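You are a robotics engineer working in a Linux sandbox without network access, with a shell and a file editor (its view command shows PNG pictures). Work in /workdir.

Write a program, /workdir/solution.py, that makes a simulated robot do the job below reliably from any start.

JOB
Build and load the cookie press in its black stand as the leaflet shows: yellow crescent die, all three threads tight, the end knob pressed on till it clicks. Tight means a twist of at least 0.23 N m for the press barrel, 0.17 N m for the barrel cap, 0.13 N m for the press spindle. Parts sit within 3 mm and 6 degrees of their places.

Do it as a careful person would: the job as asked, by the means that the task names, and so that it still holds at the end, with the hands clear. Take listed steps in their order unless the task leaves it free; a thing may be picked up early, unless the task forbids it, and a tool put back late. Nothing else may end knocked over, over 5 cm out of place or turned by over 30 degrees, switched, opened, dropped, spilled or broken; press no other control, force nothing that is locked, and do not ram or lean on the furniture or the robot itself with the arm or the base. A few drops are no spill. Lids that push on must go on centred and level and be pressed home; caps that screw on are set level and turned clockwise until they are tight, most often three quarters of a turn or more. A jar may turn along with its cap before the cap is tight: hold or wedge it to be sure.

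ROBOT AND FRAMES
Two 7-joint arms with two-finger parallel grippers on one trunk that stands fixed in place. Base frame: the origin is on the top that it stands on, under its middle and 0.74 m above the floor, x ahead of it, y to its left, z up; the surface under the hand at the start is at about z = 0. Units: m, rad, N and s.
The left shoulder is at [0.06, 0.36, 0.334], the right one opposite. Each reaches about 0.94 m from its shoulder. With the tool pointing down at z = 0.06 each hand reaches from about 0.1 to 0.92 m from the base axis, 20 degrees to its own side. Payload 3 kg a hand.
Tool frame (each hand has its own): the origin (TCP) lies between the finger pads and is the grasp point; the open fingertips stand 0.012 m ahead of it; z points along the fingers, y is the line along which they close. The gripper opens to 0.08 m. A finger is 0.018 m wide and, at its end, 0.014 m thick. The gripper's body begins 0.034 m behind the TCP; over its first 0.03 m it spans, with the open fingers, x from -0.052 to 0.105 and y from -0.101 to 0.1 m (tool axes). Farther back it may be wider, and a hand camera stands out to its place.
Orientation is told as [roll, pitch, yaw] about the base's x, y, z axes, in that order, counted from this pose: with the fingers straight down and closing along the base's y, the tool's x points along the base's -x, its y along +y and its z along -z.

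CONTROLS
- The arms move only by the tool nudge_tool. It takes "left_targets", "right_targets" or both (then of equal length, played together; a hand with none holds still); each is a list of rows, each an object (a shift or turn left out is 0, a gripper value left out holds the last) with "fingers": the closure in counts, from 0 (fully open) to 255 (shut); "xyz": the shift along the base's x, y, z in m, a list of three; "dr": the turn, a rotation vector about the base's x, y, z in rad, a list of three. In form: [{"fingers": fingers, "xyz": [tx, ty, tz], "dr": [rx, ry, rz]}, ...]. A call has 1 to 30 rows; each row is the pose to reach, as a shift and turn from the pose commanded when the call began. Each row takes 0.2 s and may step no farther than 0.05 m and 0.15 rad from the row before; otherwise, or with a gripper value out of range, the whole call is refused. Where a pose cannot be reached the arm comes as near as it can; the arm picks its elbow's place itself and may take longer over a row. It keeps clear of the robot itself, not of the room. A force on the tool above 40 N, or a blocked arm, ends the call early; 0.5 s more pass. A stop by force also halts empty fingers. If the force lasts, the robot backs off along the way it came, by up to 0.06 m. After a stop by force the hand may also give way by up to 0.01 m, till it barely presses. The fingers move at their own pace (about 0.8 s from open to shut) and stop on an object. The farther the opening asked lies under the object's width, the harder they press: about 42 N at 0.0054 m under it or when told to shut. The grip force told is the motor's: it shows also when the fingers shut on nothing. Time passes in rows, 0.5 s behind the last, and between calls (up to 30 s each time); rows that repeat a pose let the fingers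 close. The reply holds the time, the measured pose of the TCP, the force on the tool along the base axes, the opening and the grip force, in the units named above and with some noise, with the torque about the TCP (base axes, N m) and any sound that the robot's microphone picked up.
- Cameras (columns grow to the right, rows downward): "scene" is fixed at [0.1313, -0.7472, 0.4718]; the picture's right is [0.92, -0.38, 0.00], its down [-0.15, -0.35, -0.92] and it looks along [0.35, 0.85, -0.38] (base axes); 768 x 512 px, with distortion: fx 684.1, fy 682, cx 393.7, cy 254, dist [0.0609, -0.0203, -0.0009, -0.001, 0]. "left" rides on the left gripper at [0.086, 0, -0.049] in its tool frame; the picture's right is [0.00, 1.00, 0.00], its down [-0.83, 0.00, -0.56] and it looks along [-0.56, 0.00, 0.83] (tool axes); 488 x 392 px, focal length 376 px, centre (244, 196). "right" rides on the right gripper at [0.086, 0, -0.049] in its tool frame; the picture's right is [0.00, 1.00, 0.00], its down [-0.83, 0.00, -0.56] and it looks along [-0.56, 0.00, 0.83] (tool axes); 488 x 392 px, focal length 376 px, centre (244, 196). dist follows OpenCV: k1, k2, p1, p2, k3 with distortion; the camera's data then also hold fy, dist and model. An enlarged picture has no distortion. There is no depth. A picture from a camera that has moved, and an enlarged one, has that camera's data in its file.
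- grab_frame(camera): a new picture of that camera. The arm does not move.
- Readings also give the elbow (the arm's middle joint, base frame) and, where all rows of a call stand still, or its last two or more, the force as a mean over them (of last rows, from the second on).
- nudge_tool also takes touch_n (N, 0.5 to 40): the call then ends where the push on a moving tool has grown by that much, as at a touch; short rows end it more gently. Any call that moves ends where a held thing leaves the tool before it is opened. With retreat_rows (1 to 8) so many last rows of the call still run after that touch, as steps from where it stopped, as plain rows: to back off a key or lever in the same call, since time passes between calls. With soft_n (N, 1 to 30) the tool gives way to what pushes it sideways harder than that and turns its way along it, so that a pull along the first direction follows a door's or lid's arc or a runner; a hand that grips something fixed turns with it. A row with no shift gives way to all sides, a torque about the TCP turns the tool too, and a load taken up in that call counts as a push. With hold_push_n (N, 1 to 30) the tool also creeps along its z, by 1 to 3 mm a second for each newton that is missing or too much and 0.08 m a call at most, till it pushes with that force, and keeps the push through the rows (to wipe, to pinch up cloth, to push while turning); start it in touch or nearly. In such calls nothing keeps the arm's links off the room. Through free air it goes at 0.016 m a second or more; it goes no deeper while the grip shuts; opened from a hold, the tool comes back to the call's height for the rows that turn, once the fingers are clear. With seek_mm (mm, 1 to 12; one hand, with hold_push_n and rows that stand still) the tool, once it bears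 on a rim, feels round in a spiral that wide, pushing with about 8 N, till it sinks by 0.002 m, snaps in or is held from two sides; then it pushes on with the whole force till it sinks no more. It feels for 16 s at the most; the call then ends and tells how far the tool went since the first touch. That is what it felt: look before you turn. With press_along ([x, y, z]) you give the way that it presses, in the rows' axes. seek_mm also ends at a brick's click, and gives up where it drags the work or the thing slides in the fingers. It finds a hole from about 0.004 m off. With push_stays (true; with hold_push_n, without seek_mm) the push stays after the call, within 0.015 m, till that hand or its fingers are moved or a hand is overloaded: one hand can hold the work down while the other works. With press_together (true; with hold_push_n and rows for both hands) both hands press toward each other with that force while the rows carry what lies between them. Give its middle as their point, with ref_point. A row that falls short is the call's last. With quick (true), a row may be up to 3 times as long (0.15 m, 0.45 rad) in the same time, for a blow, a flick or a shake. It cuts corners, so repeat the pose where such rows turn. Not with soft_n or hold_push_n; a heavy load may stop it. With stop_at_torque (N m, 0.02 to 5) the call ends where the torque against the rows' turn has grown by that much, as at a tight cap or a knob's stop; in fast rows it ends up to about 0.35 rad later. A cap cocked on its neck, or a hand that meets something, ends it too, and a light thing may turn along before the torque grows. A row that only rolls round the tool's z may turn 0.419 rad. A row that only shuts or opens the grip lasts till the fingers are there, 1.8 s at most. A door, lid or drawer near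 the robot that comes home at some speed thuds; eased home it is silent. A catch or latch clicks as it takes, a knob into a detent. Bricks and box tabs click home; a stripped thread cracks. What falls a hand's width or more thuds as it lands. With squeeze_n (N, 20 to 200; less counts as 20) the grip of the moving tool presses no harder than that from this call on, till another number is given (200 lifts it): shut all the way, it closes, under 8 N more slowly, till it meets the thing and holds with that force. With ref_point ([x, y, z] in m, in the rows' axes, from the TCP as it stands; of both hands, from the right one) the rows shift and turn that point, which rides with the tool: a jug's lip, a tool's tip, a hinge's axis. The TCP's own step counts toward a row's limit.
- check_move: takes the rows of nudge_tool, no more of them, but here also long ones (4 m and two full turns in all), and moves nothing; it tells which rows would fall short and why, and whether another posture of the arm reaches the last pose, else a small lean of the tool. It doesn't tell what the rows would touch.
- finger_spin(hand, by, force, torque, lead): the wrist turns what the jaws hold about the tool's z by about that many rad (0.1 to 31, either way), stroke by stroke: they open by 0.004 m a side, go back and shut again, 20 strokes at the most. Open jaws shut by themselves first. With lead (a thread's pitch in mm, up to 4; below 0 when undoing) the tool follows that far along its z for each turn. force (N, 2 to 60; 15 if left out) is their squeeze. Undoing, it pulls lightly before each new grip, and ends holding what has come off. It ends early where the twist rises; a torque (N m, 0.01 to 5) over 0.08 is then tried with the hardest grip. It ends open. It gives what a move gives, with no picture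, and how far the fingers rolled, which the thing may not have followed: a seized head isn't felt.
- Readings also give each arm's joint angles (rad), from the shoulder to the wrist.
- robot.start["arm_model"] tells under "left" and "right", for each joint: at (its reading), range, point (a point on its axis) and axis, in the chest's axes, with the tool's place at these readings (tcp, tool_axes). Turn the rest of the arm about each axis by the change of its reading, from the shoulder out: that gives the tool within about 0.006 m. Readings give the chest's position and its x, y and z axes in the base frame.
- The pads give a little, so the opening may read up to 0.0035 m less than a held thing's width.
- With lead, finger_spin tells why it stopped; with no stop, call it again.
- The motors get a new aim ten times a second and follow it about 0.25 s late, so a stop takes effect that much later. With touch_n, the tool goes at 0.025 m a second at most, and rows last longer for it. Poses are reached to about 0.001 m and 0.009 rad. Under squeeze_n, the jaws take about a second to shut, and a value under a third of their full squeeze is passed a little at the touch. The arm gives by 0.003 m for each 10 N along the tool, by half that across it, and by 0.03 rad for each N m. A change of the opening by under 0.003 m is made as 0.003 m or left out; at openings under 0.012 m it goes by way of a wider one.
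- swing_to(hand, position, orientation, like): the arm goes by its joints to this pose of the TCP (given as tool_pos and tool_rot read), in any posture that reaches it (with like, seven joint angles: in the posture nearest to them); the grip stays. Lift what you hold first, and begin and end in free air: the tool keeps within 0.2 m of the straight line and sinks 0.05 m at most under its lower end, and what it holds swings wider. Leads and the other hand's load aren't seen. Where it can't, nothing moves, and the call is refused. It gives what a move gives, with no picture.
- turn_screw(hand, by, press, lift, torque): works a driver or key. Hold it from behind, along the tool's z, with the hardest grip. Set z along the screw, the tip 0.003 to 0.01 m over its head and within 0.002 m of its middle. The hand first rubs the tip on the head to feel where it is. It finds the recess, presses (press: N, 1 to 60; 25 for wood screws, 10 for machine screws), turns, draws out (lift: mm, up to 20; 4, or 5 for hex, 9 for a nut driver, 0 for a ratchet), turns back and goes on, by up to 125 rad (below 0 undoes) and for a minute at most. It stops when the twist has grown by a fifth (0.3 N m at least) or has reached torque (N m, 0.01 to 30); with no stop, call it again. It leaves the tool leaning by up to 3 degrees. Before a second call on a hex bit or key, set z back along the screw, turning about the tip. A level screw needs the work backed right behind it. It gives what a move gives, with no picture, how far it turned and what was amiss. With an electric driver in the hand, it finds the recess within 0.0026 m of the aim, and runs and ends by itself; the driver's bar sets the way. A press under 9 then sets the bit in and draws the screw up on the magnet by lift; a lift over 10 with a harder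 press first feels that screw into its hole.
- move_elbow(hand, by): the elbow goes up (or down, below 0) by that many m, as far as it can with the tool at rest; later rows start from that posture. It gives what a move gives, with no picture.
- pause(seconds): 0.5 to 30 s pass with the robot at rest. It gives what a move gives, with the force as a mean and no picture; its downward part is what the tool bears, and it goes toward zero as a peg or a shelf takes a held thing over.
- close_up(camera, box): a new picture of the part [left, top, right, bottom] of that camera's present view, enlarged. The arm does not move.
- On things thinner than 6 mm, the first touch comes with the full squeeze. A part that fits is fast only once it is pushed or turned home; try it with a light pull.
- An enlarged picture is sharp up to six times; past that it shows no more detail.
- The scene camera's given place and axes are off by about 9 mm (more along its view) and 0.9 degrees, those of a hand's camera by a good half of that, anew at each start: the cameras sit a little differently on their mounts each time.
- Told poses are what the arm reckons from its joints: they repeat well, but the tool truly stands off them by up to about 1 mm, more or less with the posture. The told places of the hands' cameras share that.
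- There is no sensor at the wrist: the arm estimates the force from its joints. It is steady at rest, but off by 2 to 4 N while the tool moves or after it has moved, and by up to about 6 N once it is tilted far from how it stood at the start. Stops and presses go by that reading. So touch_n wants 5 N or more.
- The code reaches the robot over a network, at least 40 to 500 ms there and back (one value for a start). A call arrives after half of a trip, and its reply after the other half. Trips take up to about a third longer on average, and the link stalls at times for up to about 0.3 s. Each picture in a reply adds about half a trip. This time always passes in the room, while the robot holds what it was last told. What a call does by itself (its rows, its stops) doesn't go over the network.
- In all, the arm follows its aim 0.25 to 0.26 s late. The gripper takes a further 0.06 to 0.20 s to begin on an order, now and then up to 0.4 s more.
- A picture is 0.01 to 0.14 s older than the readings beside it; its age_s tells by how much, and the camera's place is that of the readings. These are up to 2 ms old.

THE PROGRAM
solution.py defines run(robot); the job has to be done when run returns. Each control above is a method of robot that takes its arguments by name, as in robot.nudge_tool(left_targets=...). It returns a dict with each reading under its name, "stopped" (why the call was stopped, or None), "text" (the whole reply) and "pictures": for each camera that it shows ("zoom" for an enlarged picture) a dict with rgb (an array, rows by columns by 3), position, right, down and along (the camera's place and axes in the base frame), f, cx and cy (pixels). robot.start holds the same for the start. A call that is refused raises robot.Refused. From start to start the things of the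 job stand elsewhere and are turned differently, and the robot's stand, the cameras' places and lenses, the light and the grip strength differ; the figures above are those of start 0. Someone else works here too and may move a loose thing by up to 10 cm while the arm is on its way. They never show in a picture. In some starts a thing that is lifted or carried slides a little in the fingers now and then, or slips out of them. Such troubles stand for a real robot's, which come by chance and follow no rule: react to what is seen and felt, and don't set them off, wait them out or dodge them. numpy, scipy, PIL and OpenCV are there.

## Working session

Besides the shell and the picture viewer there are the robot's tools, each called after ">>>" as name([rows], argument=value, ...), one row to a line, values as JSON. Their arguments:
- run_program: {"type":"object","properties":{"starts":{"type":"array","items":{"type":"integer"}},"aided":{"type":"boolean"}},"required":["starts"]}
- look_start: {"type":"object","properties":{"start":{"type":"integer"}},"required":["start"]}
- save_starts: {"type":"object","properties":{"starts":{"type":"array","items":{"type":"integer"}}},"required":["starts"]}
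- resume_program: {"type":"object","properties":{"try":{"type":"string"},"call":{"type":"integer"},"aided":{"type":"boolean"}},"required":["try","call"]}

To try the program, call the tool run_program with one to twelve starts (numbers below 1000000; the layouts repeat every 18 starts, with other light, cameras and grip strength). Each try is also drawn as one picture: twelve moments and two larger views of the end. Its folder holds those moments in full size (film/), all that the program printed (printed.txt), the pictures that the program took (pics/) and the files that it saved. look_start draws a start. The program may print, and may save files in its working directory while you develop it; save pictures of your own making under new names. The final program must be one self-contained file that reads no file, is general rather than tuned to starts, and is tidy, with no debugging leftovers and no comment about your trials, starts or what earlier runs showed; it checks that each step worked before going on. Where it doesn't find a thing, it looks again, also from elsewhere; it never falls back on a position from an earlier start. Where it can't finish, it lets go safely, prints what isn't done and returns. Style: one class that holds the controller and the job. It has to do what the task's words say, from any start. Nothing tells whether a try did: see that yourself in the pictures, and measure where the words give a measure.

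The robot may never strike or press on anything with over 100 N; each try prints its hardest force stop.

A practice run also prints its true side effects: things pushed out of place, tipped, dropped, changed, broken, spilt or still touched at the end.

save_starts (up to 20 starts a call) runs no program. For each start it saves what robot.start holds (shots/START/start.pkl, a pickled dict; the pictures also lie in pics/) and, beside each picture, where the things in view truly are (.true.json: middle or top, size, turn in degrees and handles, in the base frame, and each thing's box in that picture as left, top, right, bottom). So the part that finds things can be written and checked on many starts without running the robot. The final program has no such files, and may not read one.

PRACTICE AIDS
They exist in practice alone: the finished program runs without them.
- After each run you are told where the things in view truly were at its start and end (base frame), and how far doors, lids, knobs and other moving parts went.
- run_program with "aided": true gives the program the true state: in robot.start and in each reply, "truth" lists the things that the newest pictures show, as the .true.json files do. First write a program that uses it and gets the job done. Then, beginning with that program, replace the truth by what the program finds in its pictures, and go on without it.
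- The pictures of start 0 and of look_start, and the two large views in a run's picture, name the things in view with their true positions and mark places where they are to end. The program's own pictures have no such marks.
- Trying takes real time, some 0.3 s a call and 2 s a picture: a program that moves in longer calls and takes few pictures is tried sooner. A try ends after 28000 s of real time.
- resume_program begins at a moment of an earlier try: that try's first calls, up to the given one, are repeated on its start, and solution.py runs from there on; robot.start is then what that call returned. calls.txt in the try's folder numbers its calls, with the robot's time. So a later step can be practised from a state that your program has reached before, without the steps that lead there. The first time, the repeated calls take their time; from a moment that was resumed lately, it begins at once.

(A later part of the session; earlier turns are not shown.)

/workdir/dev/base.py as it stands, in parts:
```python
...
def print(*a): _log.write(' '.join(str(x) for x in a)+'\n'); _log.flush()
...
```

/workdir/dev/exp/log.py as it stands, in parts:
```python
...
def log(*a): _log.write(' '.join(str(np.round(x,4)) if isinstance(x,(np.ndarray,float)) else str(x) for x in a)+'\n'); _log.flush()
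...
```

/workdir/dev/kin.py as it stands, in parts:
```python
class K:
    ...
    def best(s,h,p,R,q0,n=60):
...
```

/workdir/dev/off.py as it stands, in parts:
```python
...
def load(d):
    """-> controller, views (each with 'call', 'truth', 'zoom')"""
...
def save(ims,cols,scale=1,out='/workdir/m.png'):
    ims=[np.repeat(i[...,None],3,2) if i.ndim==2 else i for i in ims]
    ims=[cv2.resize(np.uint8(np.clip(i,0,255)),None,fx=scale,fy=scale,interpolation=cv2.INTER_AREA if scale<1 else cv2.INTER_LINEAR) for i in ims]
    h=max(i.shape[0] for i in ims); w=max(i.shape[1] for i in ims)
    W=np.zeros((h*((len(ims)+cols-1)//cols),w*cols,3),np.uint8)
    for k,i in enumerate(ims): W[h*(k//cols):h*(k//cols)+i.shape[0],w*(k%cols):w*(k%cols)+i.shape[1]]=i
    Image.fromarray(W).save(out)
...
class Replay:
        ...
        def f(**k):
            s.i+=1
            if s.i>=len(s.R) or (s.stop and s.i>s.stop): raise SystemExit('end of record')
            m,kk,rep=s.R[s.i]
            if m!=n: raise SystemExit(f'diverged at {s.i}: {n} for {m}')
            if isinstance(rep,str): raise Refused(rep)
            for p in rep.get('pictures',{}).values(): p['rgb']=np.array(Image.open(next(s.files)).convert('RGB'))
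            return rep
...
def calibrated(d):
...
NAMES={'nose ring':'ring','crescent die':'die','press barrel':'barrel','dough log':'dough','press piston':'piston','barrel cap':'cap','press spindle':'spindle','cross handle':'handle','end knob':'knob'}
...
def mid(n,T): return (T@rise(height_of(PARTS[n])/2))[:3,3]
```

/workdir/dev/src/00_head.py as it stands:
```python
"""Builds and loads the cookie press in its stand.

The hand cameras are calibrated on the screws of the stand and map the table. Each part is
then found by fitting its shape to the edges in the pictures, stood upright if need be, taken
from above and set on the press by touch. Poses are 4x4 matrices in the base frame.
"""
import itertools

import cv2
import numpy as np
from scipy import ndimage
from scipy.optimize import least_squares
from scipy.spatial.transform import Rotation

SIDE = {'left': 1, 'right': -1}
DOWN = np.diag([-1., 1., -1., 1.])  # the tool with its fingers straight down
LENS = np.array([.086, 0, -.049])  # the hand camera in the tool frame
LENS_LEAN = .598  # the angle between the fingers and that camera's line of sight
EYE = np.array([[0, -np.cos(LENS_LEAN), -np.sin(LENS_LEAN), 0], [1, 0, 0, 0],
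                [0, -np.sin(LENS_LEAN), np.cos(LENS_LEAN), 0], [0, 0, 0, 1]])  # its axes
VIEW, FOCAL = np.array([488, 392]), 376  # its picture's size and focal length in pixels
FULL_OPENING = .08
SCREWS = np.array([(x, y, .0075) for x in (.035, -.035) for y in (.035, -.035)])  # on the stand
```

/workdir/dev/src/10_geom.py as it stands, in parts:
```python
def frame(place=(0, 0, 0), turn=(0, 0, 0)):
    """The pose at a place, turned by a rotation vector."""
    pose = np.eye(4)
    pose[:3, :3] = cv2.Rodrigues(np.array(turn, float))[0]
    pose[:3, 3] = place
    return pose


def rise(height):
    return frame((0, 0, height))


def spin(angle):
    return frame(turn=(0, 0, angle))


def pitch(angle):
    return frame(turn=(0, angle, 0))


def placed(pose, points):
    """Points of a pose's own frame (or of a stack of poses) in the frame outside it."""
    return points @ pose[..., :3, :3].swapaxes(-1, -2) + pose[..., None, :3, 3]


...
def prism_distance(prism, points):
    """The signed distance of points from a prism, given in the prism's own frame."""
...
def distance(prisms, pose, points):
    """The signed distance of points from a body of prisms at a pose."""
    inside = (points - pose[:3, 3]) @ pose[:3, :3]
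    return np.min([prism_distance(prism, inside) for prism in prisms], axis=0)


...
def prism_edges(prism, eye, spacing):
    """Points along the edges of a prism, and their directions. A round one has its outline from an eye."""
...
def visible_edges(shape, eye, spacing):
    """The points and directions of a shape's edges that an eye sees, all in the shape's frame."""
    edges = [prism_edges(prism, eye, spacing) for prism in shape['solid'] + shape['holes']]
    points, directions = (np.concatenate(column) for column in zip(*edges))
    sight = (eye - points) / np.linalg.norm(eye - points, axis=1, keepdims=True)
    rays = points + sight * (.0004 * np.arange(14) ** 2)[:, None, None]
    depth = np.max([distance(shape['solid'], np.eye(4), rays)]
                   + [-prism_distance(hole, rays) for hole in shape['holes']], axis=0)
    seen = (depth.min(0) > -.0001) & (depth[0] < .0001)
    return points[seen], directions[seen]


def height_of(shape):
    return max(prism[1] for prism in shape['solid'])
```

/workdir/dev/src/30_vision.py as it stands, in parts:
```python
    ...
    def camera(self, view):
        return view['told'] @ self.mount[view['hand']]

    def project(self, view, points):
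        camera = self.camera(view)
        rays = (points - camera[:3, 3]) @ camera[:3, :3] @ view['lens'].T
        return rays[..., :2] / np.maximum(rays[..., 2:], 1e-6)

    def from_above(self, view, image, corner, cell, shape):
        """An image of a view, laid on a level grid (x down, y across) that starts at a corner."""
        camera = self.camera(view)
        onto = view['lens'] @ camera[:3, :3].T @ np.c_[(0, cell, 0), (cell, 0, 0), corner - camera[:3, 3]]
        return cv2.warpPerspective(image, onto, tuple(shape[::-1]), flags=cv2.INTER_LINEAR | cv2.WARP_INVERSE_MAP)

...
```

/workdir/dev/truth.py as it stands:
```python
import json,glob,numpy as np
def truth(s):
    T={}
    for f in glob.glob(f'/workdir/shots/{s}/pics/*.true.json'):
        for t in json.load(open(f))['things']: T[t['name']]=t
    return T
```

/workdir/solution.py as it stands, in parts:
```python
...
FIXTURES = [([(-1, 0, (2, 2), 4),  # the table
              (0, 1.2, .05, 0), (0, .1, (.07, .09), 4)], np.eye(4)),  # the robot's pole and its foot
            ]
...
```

View /workdir/m.png

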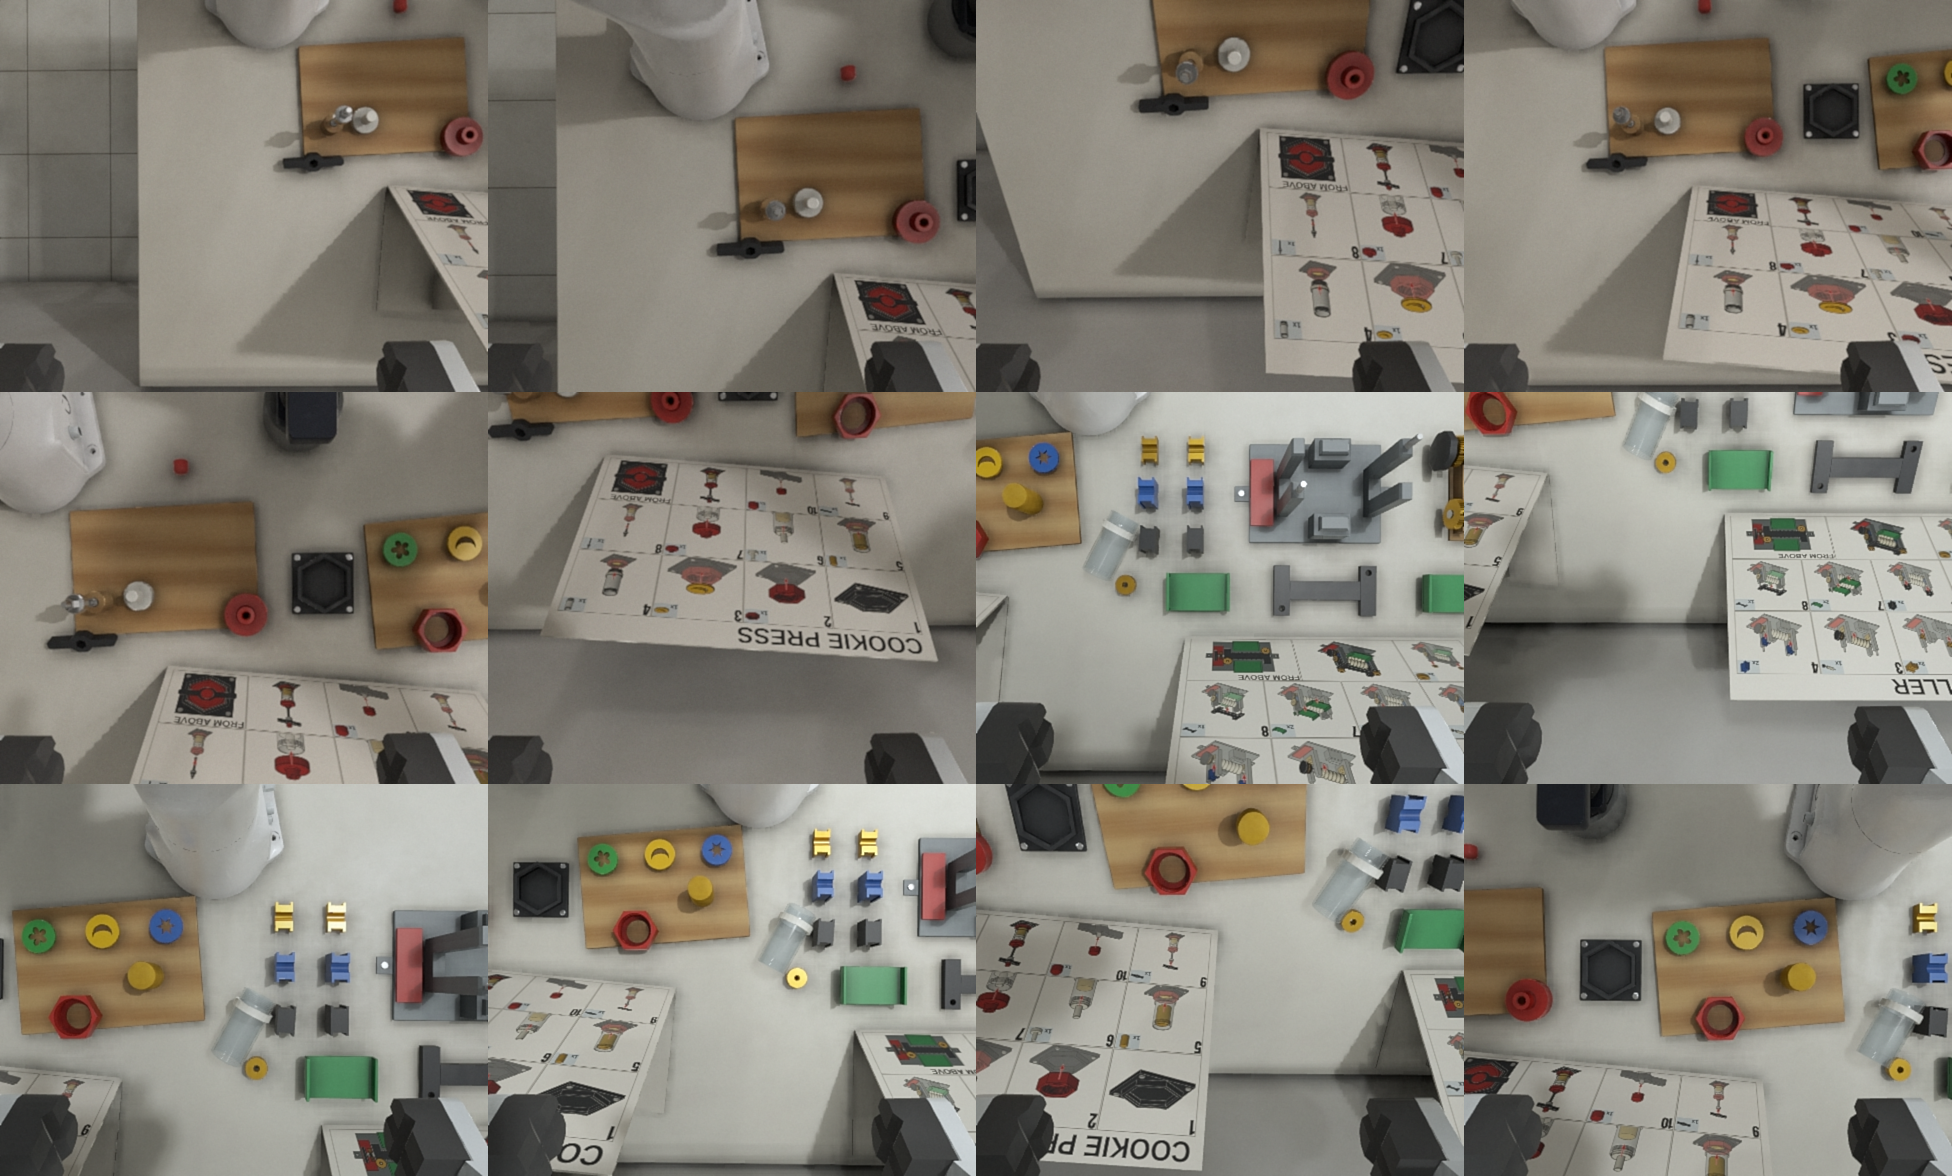

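```bash
cd /workdir
cat > dev/src/05_const.py <<'E'

# A prism is (bottom, top, half width, sides): 0 sides mean round, and a box has two half widths.
# A part's frame lies in the middle of its underside, with z up as it sits in the press.
PARTS = {
    'ring': dict(solid=[(.0007, .0198, .0277, 6)], holes=[(0, .0033, .0168, 0), (.0033, .02, .0243, 0)], colour='red'),
    'die': dict(solid=[(0, .004, .022, 0)], holes=[], colour='yellow'),
    'barrel': dict(solid=[(0, .094, .023, 0), (.017, .0267, .0262, 0)], holes=[(0, .094, .0205, 0)], colour='plain'),
    'dough': dict(solid=[(.001, .051, .017, 0)], holes=[], colour='yellow'),
    'piston': dict(solid=[(.001, .011, .019, 0), (.011, .039, .0075, 0)], holes=[], colour='plain'),
    'cap': dict(solid=[(.0005, .0155, .028, 0), (.0155, .03, .011, 0)], holes=[(0, .012, .0235, 0), (.012, .03, .0063, 0)],
                colour='red'),
    'spindle': dict(solid=[(0, .076, .005, 0), (.076, .085, .0112, 0), (.085, .099, .006, 6), (.099, .1085, .004, 0)],
                    holes=[], colour='plain'),
    'handle': dict(solid=[(.0005, .014, (.0445, .006), 4), (.0005, .014, .0142, 0)], holes=[(0, .014, .0063, 6)], colour='black'),
    'knob': dict(solid=[(0, .013, .01, 0), (.013, .016, .008, 0)], holes=[(0, .01, .0043, 0)], colour='red'),
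}
COLOURS = ['red', 'yellow', 'black', 'plain']
STAND = [(0, .0075, (.042, .042), 4), (0, .012, .035, 0)]
LEAFLET = [(0, .31, (.004, .214), 4)]  # its face, from the middle of its foot up the slope
LEAFLET_LEAN = .524
CELL, LEVEL = .002, .004  # the table's map: the width of its cells and the step between its levels
GRID_CORNER, GRID = np.array([-.04, -.7, 0]), (380, 760)
E
cat > /tmp/a.py <<'E'
import sys; sys.path.insert(0,'/workdir/dev')
from off import *
def tones(s,V):
    for h in SIDE:
        W=[v for v in V if v['hand']==h]
        for v in W:
            v['t']=cv2.GaussianBlur(np.log(np.float32(v['rgb'])+8),(0,0),.8)@np.float32([[0,1,0],[1,-1,0],[0,1,-1]]).T
        wb=np.median(np.concatenate([v['t'][::8,::8].reshape(-1,3) for v in W]),0)
        for v in W:
            v['t']-=np.r_[np.percentile(v['t'][...,0],75),wb[1:]]
ims=[]
for d in sys.argv[1:]:
    s=calibrated('runs/017_start'+d); tones(s,s.S)
    for k in (3,4,8,9):
        v=s.S[k]; L,a,b=np.moveaxis(v['t'],2,0)
        red=(a>.3)&(b<.6*a); yellow=(b>.22)&(a<.4*b)&(a>0); black=(L<-1.2)&~red&(np.hypot(a,b)<.25)
        plain=(np.hypot(a,b)<.12)&~black
        wood=(b>.08)&(a>.4*b)&(a<1.2*b)&~red
        table=plain&(a+b>-.045)
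        im=np.zeros(v['rgb'].shape); im[:]=(0,255,0)
        for m,c in ((plain,(0,255,255)),(table,(200,200,200)),(wood,(150,100,50)),(red,(255,0,0)),(yellow,(255,255,0)),(black,(0,0,0))): im[m]=c
        ims.append(im)
save(ims,4,.8)
E
python3 /tmp/a.py 0 5 10 15
```

```text
Traceback (most recent call last):
  File "/tmp/a.py", line 13, in <module>
    s=calibrated('runs/017_start'+d); tones(s,s.S)
  File "/workdir/dev/off.py", line 62, in calibrated
    s,V=load(d); S=V[:12]; st=s.find_stand(S); named={int(l.split('VIEW ')[1].split(' (')[0].split()[-1])-1:' '.join(l.split('VIEW ')[1].split(' (')[0].split()[:-1]) for l in open(d+'/log.txt') if l.startswith('VIEW')}
        ~~~~^^^
  File "/workdir/dev/off.py", line 22, in load
    R=replies(d); r=Fake(); r.start=R[0][2]; s=CookiePress(r); views=[]
                                               ~~~~~~~~~~~^^^
  File "/tmp/sol_3723.py", line 171, in __init__
    self.fixtures = list(FIXTURES)
                         ^^^^^^^^
NameError: name 'FIXTURES' is not defined
```

View /workdir/m.png

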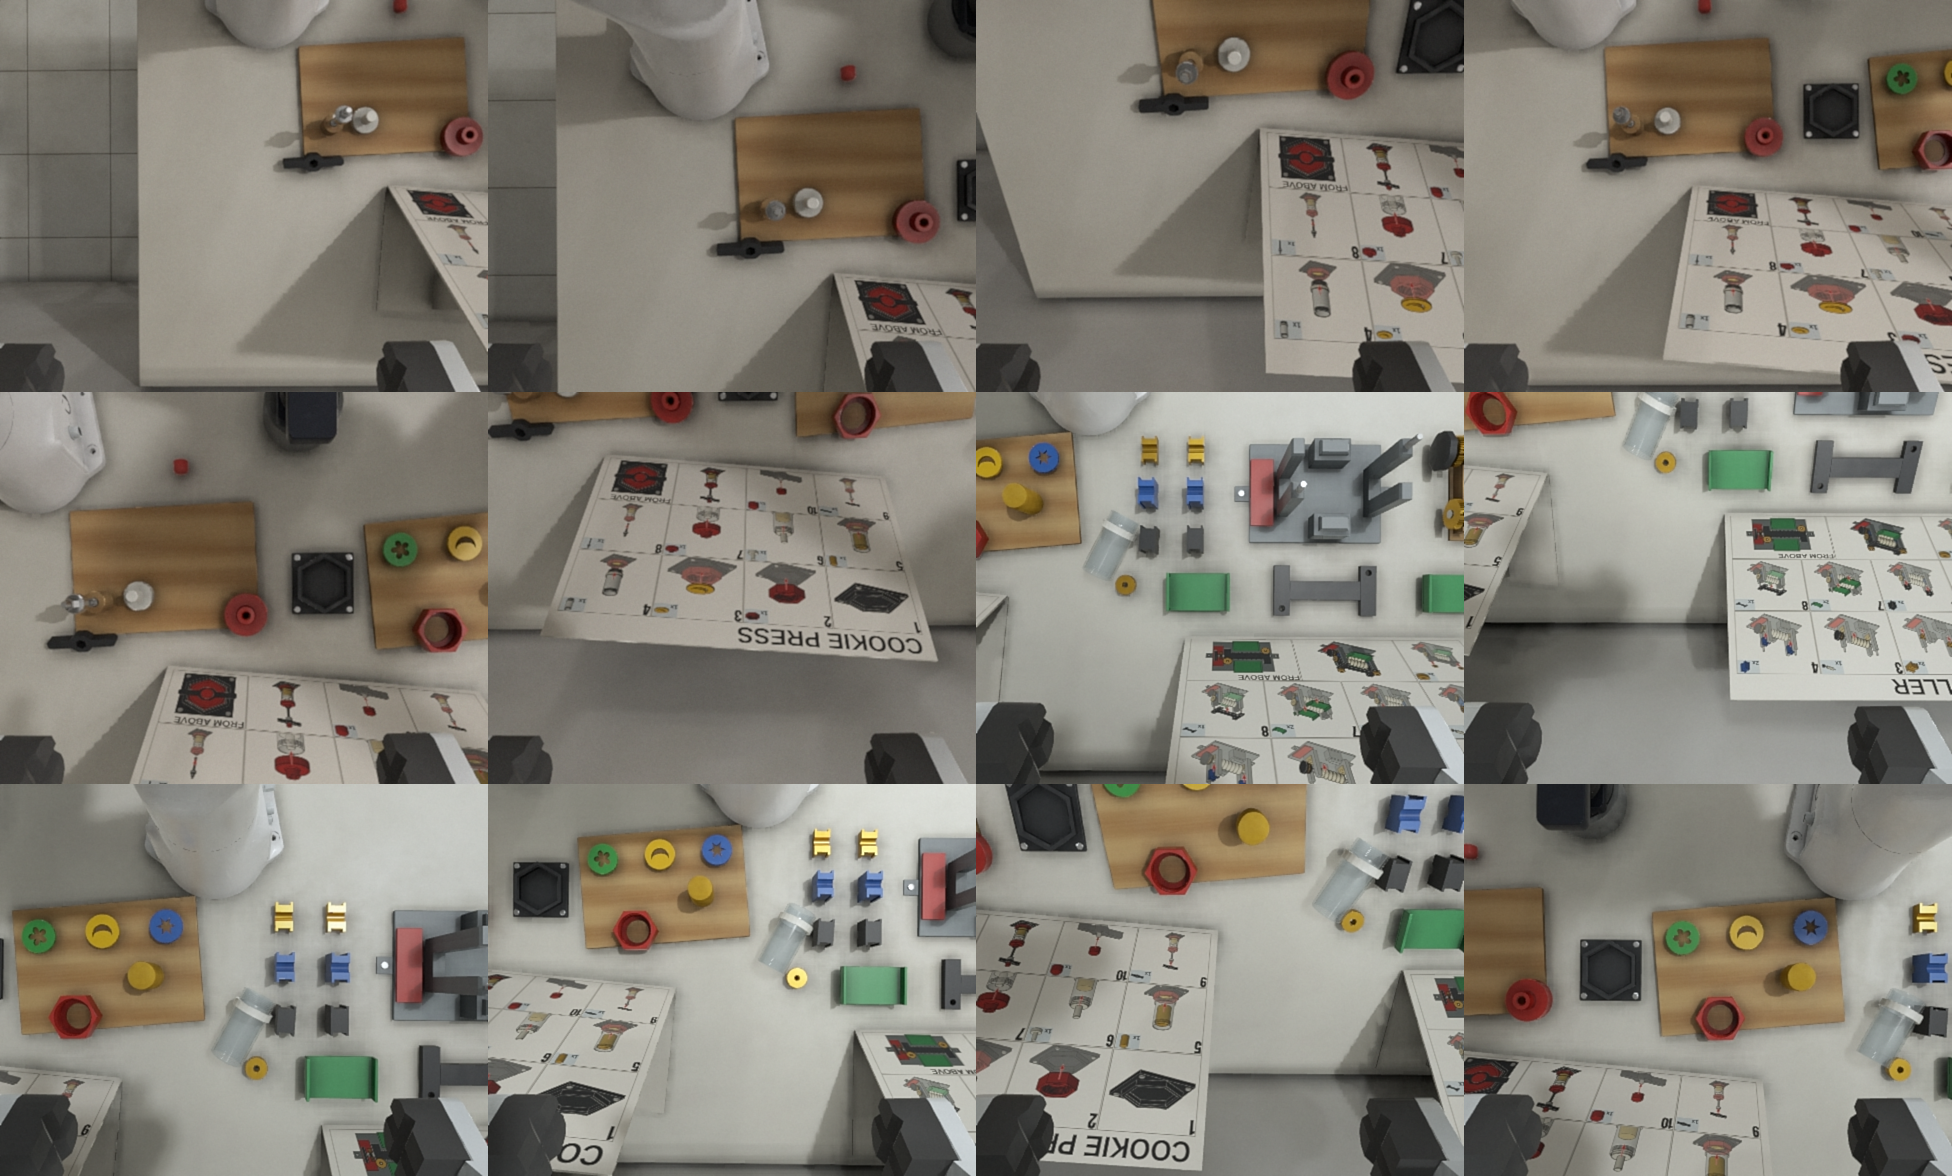

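```bash
cd /workdir; python3 - <<'E'
import re
p='dev/src/20_motion.py'; s=open(p).read()
s=s.replace("        self.fixtures = list(FIXTURES)\n","""        self.fixtures = [(TRUNK, np.eye(4))] + [(ARM_BASE, frame((*arm['point'][0, :2], 0))) for arm in self.arm.values()]
        self.leaflets = []  # the poses of their feet
""")
open(p,'w').write(s)
p='dev/src/05_const.py'; s=open(p).read()
s=s.replace("STAND = ","TRUNK = [(0, 1.2, .05, 0), (0, .1, (.07, .09), 4)]\nARM_BASE = [(0, .36, .07, 0)]\nSTAND = ",1)
open(p,'w').write(s)
E
python3 /tmp/a.py 0 5 10 15 && echo ok
```

```text
ok
```

View /workdir/m.png

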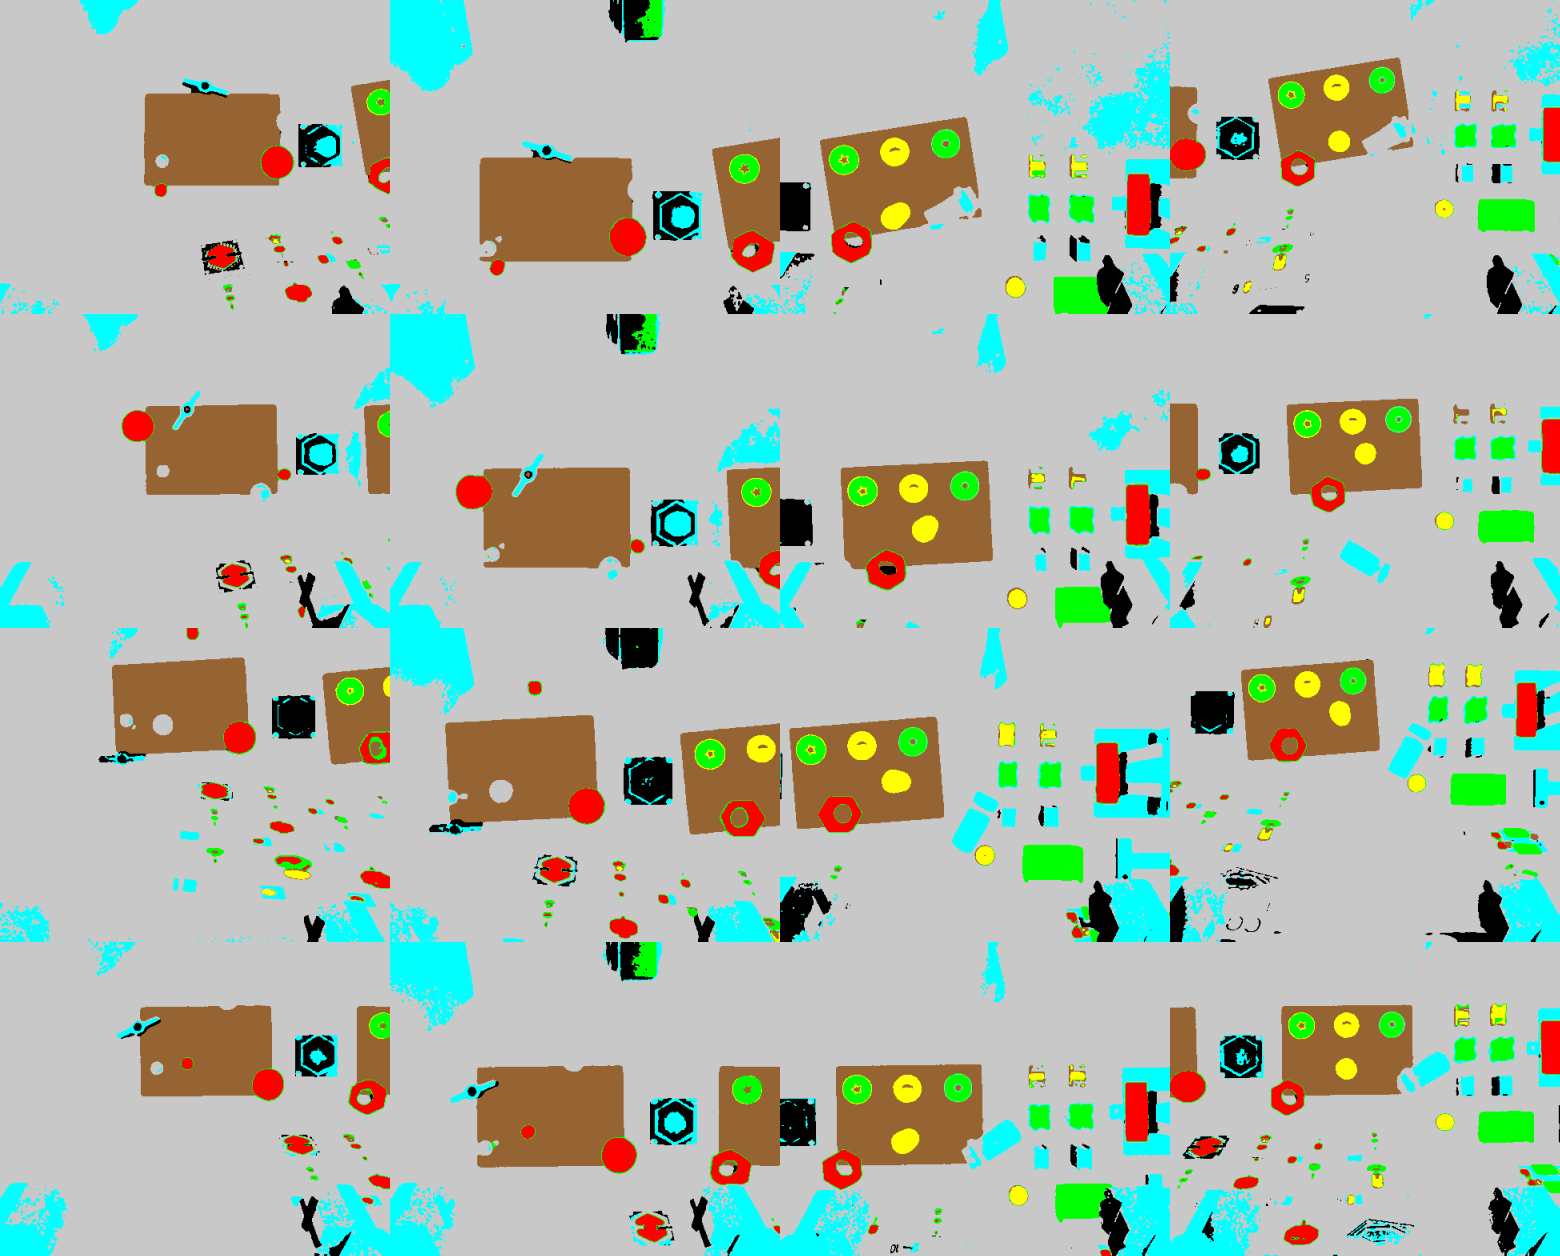

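```bash
cd /workdir; cat > /tmp/a2.py <<'E'
exec(open('/tmp/a.py').read().split('ims=[]')[0])
G=pickle.load(open('/tmp/G.pkl','rb'))
im=np.full((700,1000,3),255,np.uint8)
for d in sorted(glob.glob('runs/017*')):
    s=calibrated(d); tones(s,s.S); st=s.stand[:3,3]
    sets={(255,0,0):placed(G[d,'handle'],np.array([(x,0,.014) for x in (-.035,-.025,-.018,.018,.025,.035)])),
      (0,0,255):placed(G[d,'barrel'],np.array([(0,0,z) for z in (.04,.05,.06,.07,.08)])),
      (0,200,0):np.array([s.truth[n]['centre'] for n in s.truth if 'upper bearing block' in n]),
      (255,0,255):placed(G[d,'piston'],np.array([(.013*np.cos(a),.013*np.sin(a),.011) for a in range(6)])),
      (0,200,200):placed(G[d,'spindle'],np.array([(.008*np.cos(a),.008*np.sin(a),.085) for a in range(6)])),
      (128,128,128):np.array([(x,y,0) for x in (-.12,-.07,.07,.11) for y in (-.03,0,.03)]+[(x,y,0) for x in np.arange(-.05,.3,.03) for y in (-.5,-.45,-.4)])+st}
    for c,P in list(sets.items())[::-1]:
        for v in s.S:
            for u in s.project(v,P):
                if 0<u[0]<487 and 0<u[1]<391 and v['clear'][int(u[1]),int(u[0])]:
                    L,a,b=v['t'][int(u[1]+.5),int(u[0]+.5)]; cv2.circle(im,(int(700+(a+b)*2000),int(150-L*200)),2,c,-1)
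for k in range(-3,2): cv2.line(im,(700+k*200,0),(700+k*200,700),(0,0,0),1)
for k in range(6): cv2.line(im,(0,150+k*100),(1000,150+k*100),(0,0,0),1)
save([im],1)
E
python3 /tmp/a2.py && echo ok
```

```text
ok
```

View /workdir/m.png

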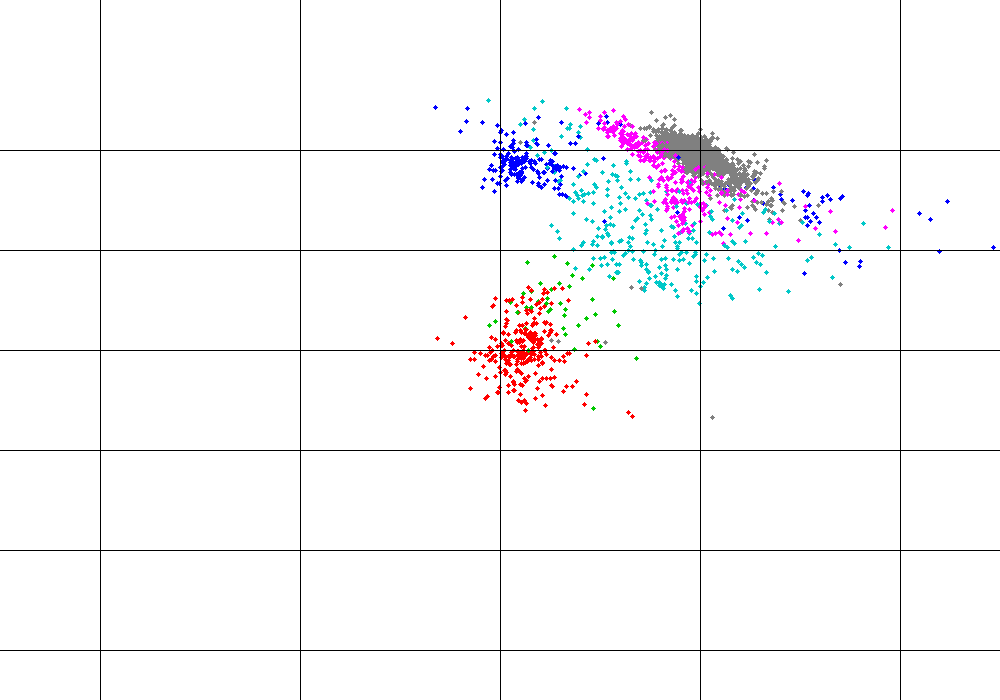

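```bash
cd /workdir; cat >> dev/src/10_geom.py <<'E'


def corners_of(prisms, spacing=.006):
    """Points on the edges of a body's prisms."""
    return np.concatenate([prism_edges(prism, np.array([1., 0, 0]), spacing)[0] for prism in prisms])


def depth_in(shape, points):
    """The signed distance of points from a shape with its holes, in the shape's frame."""
    return np.max([distance(shape['solid'], np.eye(4), points)]
                  + [-prism_distance(hole, points) for hole in shape['holes']], axis=0)


@functools.cache
def templates(name):
    """The ways in which a part may rest: poses over the origin, and the map's entries that speak for each.

    An entry is a layer of the map, a level and a shift in cells. There are three sets for each pose:
    the edges, the part's own colour, and the surroundings, which should not have that colour.
    """
    shape = PARTS[name]
    corners = corners_of(shape['solid'])
    spacing = len(corners) * .006 / 110
    cloud = np.random.default_rng(0).uniform(corners.min(0), corners.max(0), (4000, 3))
    inner = cloud[depth_in(shape, cloud) < -.001][:30]
    colour = 4 + COLOURS.index(shape['colour'])
    found = []
    for tilt in (0, .35, 1.6, 2, 2.75, np.pi):
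        tipped = frame(turn=(tilt, 0, 0)) @ rise(-height_of(shape) / 2)
        tipped = rise(-placed(tipped, corners)[:, 2].min()) @ tipped
        points, directions = visible_edges(shape, (np.array([0, 0, 3]) - tipped[:3, 3]) @ tipped[:3, :3], spacing)
        points, directions = placed(tipped, points), directions @ tipped[:3, :3].T
        points, directions = (column[np.abs(directions[:, 2]) < .8] for column in (points, directions))
        normals = np.cross(directions, (0, 0, 1))
        beside = np.r_[points + .006 * normals, points - .006 * normals]
        plumb = beside + np.arange(-.11, .11, .003)[:, None, None] * (0, 0, 1)
        outer = beside[distance(shape['solid'], tipped, plumb).min(0) > .003]
        alike = tilt in (0, np.pi) and not shape['solid'][0][3]
        for yaw in np.linspace(0, 2 * np.pi, 1 if alike else int(800 * np.abs(points[:, :2]).max()) + 4, endpoint=False):
            layers = np.round((np.arctan2(normals[:, 1], normals[:, 0]) + yaw) * 4 / np.pi) % 4
            sets = []
            for layer, places in ((layers, points), (colour, placed(tipped, inner)), (colour, outer[::len(outer) // 24 + 1])):
                cells = np.round(placed(spin(yaw), places)[:, (2, 0, 1)] / (LEVEL, CELL, CELL))
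                sets.append(np.int32(np.c_[np.broadcast_to(layer, len(cells)), cells]))
            found.append((spin(yaw) @ tipped, sets))
    return found
E
python3 - <<'E'
p='/workdir/dev/src/10_geom.py'; s=open(p).read()
s=s.replace("""    depth = np.max([distance(shape['solid'], np.eye(4), rays)]
                   + [-prism_distance(hole, rays) for hole in shape['holes']], axis=0)
""","    depth = depth_in(shape, rays)\n")
open(p,'w').write(s)
p='/workdir/dev/src/00_head.py'; s=open(p).read()
s=s.replace("import itertools","import functools\nimport itertools")
open(p,'w').write(s)
E
cat > dev/src/40_map.py <<'E'

    # The map of the table

    def outline(self, view, bodies, margin):
        """The pixels of a view that some bodies cover, with a margin in pixels."""
        mask = np.zeros(view['clear'].shape, np.uint8)
        for prisms, pose in bodies:
            for prism in prisms:
                pixels = np.clip(self.project(view, placed(pose, corners_of([prism]))), -9999, 9999)
                cv2.fillConvexPoly(mask, cv2.convexHull(np.int32(np.round(pixels))), 1)
        return ndimage.distance_transform_edt(1 - mask) <= margin if mask.any() else mask > 0

    def layers(self, views, images, heights):
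        """Lays an image of each view on the map at each height, and averages the views that see a cell."""
        images = [np.float32(np.dstack([image, view['clear']]) * view['clear'][..., None])
                  for view, image in zip(views, images)]
        for height in heights:
            total = np.zeros(GRID + images[0].shape[2:], np.float32)
            for view, image in zip(views, images):
                total += self.from_above(view, image, GRID_CORNER + (0, 0, height), CELL, GRID)
            yield total[..., :-1] / (total[..., -1:] + .5)

    def find_leaflets(self, views):
        """The poses of the leaflets' feet, from the five lines that run up each of them."""
        def shifted(image, shift):
            return cv2.warpAffine(image, np.c_[np.eye(2), -shift[::-1] / CELL], GRID[::-1])

        lines = []
        for view in views:
            grey = cv2.GaussianBlur(np.log(np.float32(view['rgb']).mean(2) + 25), (0, 0), .7)
            lines.append(np.minimum(cv2.morphologyEx(grey, cv2.MORPH_BLACKHAT, np.ones((1, 7))) / .08, 1) - .25)
        heights, yaws, scores = np.arange(.015, .235, .012), np.radians(np.arange(-20, 21)), []
        stack = list(self.layers(views, lines, heights))
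        for yaw in yaws:
            back, across = spin(yaw)[:2, :2].T
            slope = sum(shifted(layer, back * height * np.tan(LEAFLET_LEAN)) for layer, height in zip(stack, heights))
            scores.append(sum(shifted(slope, across * .101 * line) for line in range(-2, 3)) / 5 / len(heights))
        scores, feet = np.array(scores), []
        while scores.max() > .035:
            turn, x, y = ndimage.maximum_position(scores)
            feet.append(frame(GRID_CORNER + (x * CELL, y * CELL, 0), (0, 0, yaws[turn])))
            scores[:, :, max(y - 200, 0):y + 200] = 0
        return feet

    def sort_colours(self, views):
        """Notes for each view where it shows each colour, wood, and anything but wood or table."""
        for hand in SIDE:
            own = [view for view in views if view['hand'] == hand]
            tones = [cv2.GaussianBlur(np.log(np.float32(view['rgb']) + 8), (0, 0), .8)
                     @ np.float32([[0, 1, 0], [1, -1, 0], [0, 1, -1]]).T for view in own]
            for view, tone in zip(own, tones):
                white = np.median(np.array(tones)[:, ::8, ::8, 1:], axis=(0, 1, 2))
                light, red, yellow = np.moveaxis(tone - (np.percentile(tone[..., 0], 75), *white), 2, 0)
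                warm, strength = red + yellow + .15 * light, np.hypot(red, yellow)
                black = (light < -.6) & (warm < -.12) & (strength < .25)
                view['colours'] = np.dstack([(red > .3) & (yellow < .6 * red),
                                             (yellow > .22) & (red > 0) & (red < .4 * yellow),
                                             black, (strength < .14) & ~black])
                view['wood'] = (yellow > .08) & (red > .4 * yellow) & (red < 1.2 * yellow)
                view['things'] = ~view['wood'] & ((warm < -.07) | (strength > .2))

    def chart(self, views):
        """The map's layers at each level: edges that face four ways, then the colours."""
        images = []
        for view in views:
            contrast = cv2.GaussianBlur(np.nan_to_num(view['contrast']), (0, 0), 1.1)
            right, down = self.camera(view)[0, :2] + 1j * self.camera(view)[1, :2]
            slopes = cv2.Sobel(contrast, -1, 1, 0) * right + cv2.Sobel(contrast, -1, 0, 1) * down
            squares = (slopes / (contrast[..., :1] + 40) / 8) ** 2
            edges = squares.sum(2) / (np.abs(squares).sum(2) + .02 ** 2)
            images.append(np.dstack([edges.real, edges.imag, view['colours']]))
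        return np.stack([np.int8(100 * np.dstack([layer[..., :2], -layer[..., :2], layer[..., 2:]])).transpose(2, 0, 1)
                         for layer in self.layers(views, images, np.arange(0, .13, LEVEL))], 1)

    def guesses(self, name, chart):
        """The poses at which a part fits the map best."""
        edge = 36
        x, y = np.array(GRID) - 2 * edge
        found = []
        for pose, sets in templates(name):
            for lift in (0, 3):
                shares = []
                for entries in sets:
                    total = np.zeros((x, y), np.int16)
                    for layer, level, down, across in entries + (0, lift, edge, edge):
                        total += chart[layer, min(level, chart.shape[1] - 1), down:down + x, across:across + y]
                    shares.append(total / np.float32(100 * len(entries)))
                edges, inner, outer = shares
                score = edges * (inner - outer * (PARTS[name]['colour'] != 'plain'))
                score *= edges > 0
                _, best, _, (across, down) = cv2.minMaxLoc(score)
                found.append((best, frame(GRID_CORNER + ((down + edge) * CELL, (across + edge) * CELL, lift * LEVEL)) @ pose))
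        return sorted(found, key=lambda guess: -guess[0])
E
cat > /tmp/s.py <<'E'
import sys,time; sys.path.insert(0,'/workdir/dev')
from off import *
for d in sys.argv[1:]:
    s=calibrated(glob.glob('runs/01[67]_start'+d)[-1]); t=time.time()
    s.leaflets=s.find_leaflets(s.S); t1=time.time()
    for v in s.S: v['clear']&=~s.outline(v,[(LEAFLET,f@pitch(LEAFLET_LEAN)) for f in s.leaflets]+[(STAND,s.stand)],3)
    s.sort_colours(s.S); C=s.chart(s.S); t2=time.time(); print(d,len(s.leaflets),round(t1-t,1),round(t2-t1,1))
    for N,n in NAMES.items():
        t=time.time(); g=s.guesses(n,C); tr=s.truth[N]
        e=np.array([np.linalg.norm(mid(n,T)-tr['centre']) for q,T in g]); ok=(e<.012)&(np.abs(np.array([tilt(T) for q,T in g])-tr['tilt'])<25); k=ok.argmax() if ok.any() else -1
        far=(e>.03).argmax() if (e>.03).any() else -1
        print('  %-8s true tilt %3d rank %3d score %.2f err %4.1f tilt %3.0f | top %.2f tilt %3.0f | far %.2f %s  %d  %.1fs'%(n,tr['tilt'],k,g[k][0],e[k]*1e3,tilt(g[k][1]),g[0][0],tilt(g[0][1]),g[far][0] if far>=0 else 0,mid(n,g[far][1]).round(3),len(g),time.time()-t))
E
python3 /tmp/s.py 10 0
```

```text
10 2 1.3 1.6
  ring     true tilt   0 rank   0 score 0.58 err  1.5 tilt  20 | top 0.58 tilt  20 | far 0.38 [ 0.27  -0.074  0.01 ]  332  19.7s
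  die      true tilt   0 rank   0 score 0.60 err  3.6 tilt  20 | top 0.60 tilt  20 | far 0.21 [0.358 0.416 0.021]  172  8.4s
  barrel   true tilt  93 rank   4 score 0.27 err  2.3 tilt  92 | top 0.28 tilt  92 | far 0.28 [0.294 0.518 0.026]  316  23.3s
  dough    true tilt   0 rank   0 score 0.56 err  2.7 tilt   0 | top 0.56 tilt   0 | far 0.21 [0.178 0.212 0.018]  202  10.6s
  piston   true tilt   0 rank   0 score 0.53 err  2.9 tilt   0 | top 0.53 tilt   0 | far 0.28 [0.362 0.456 0.019]  180  11.3s
  cap      true tilt   0 rank   0 score 0.51 err  3.8 tilt   0 | top 0.51 tilt   0 | far 0.25 [0.242 0.62  0.028]  222  17.3s
  spindle  true tilt   0 rank   0 score 0.27 err  3.8 tilt   0 | top 0.27 tilt   0 | far 0.23 [ 0.242 -0.22   0.064]  280  14.6s
  handle   true tilt  28 rank   0 score 0.46 err  1.8 tilt  20 | top 0.46 tilt  20 | far 0.23 [0.642 0.458 0.014]  468  27.2s
  knob     true tilt  88 rank  27 score 0.33 err  1.4 tilt  92 | top 0.45 tilt  20 | far 0.30 [0.316 0.182 0.01 ]  104  5.9sTraceback (most recent call last):
  File "/tmp/s.py", line 6, in <module>
    for v in s.S: v['clear']&=~s.outline(v,[(LEAFLET,f@pitch(LEAFLET_LEAN)) for f in s.leaflets]+[(STAND,s.stand)],3)
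                               ~~~~~~~~~^^^^^^^^^^^^^^^^^^^^^^^^^^^^^^^^^^^^^^^^^^^^^^^^^^^^^^^^^^^^^^^^^^^^^^^^^^^^^
  File "/tmp/sol_3794.py", line 558, in outline
    pixels = np.clip(self.project(view, placed(pose, corners_of([prism]))), -9999, 9999)
                                        ~~~~~~^^^^^^^^^^^^^^^^^^^^^^^^^^^
  File "/tmp/sol_3794.py", line 73, in placed
    return points @ pose[..., :3, :3].swapaxes(-1, -2) + pose[..., None, :3, 3]
                    ~~~~^^^^^^^^^^^^^
TypeError: 'NoneType' object is not subscriptable
```

```bash
cd /workdir; python3 - <<'E'
import numpy as np,time,cv2
print(np.__version__,cv2.__version__,cv2.getNumThreads())
for dt,ta in ((np.int8,np.int16),(np.int16,np.int16),(np.uint8,np.uint8)):
    C=np.random.randint(0,100,(8,33,380,760)).astype(dt); E=np.random.randint(0,[8,33,72,72],(2000,4))
    tot=np.zeros((308,688),ta); t=time.time()
    for l,z,a,b in E.tolist(): tot+=C[l,z,a:a+308,b:b+688]
    print(dt,(time.time()-t)/2000*1e6)
    F=C.ravel(); tot=np.zeros(308*760,ta); o=np.ravel_multi_index(E.T,C.shape); t=time.time()
    for k in o.tolist(): tot+=F[k:k+308*760]
    print(' flat',(time.time()-t)/2000*1e6)
    tot=np.zeros((308,688),np.int16); t=time.time()
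    for l,z,a,b in E.tolist(): cv2.add(tot,C[l,z,a:a+308,b:b+688],tot,dtype=cv2.CV_16S)
    print(' cv',(time.time()-t)/2000*1e6)
    idx=np.random.randint(0,308*760,3000); idx.sort(); t=time.time(); F[o[:,None]+idx].sum(0,dtype=np.int32); print(' gather3000',(time.time()-t)/2000*1e6)
E
```

```text
2.3.5 4.12.0 2
<class 'numpy.int8'> 25.191307067871094
 flat 25.4746675491333
 cv 72.25334644317627
 gather3000 15.945792198181152
<class 'numpy.int16'> 40.04263877868652
 flat 18.76533031463623
 cv 18.13960075378418
 gather3000 26.97896957397461
<class 'numpy.uint8'> 19.78611946105957
 flat 9.62984561920166
 cv 78.09138298034668
 gather3000 14.628887176513672
```

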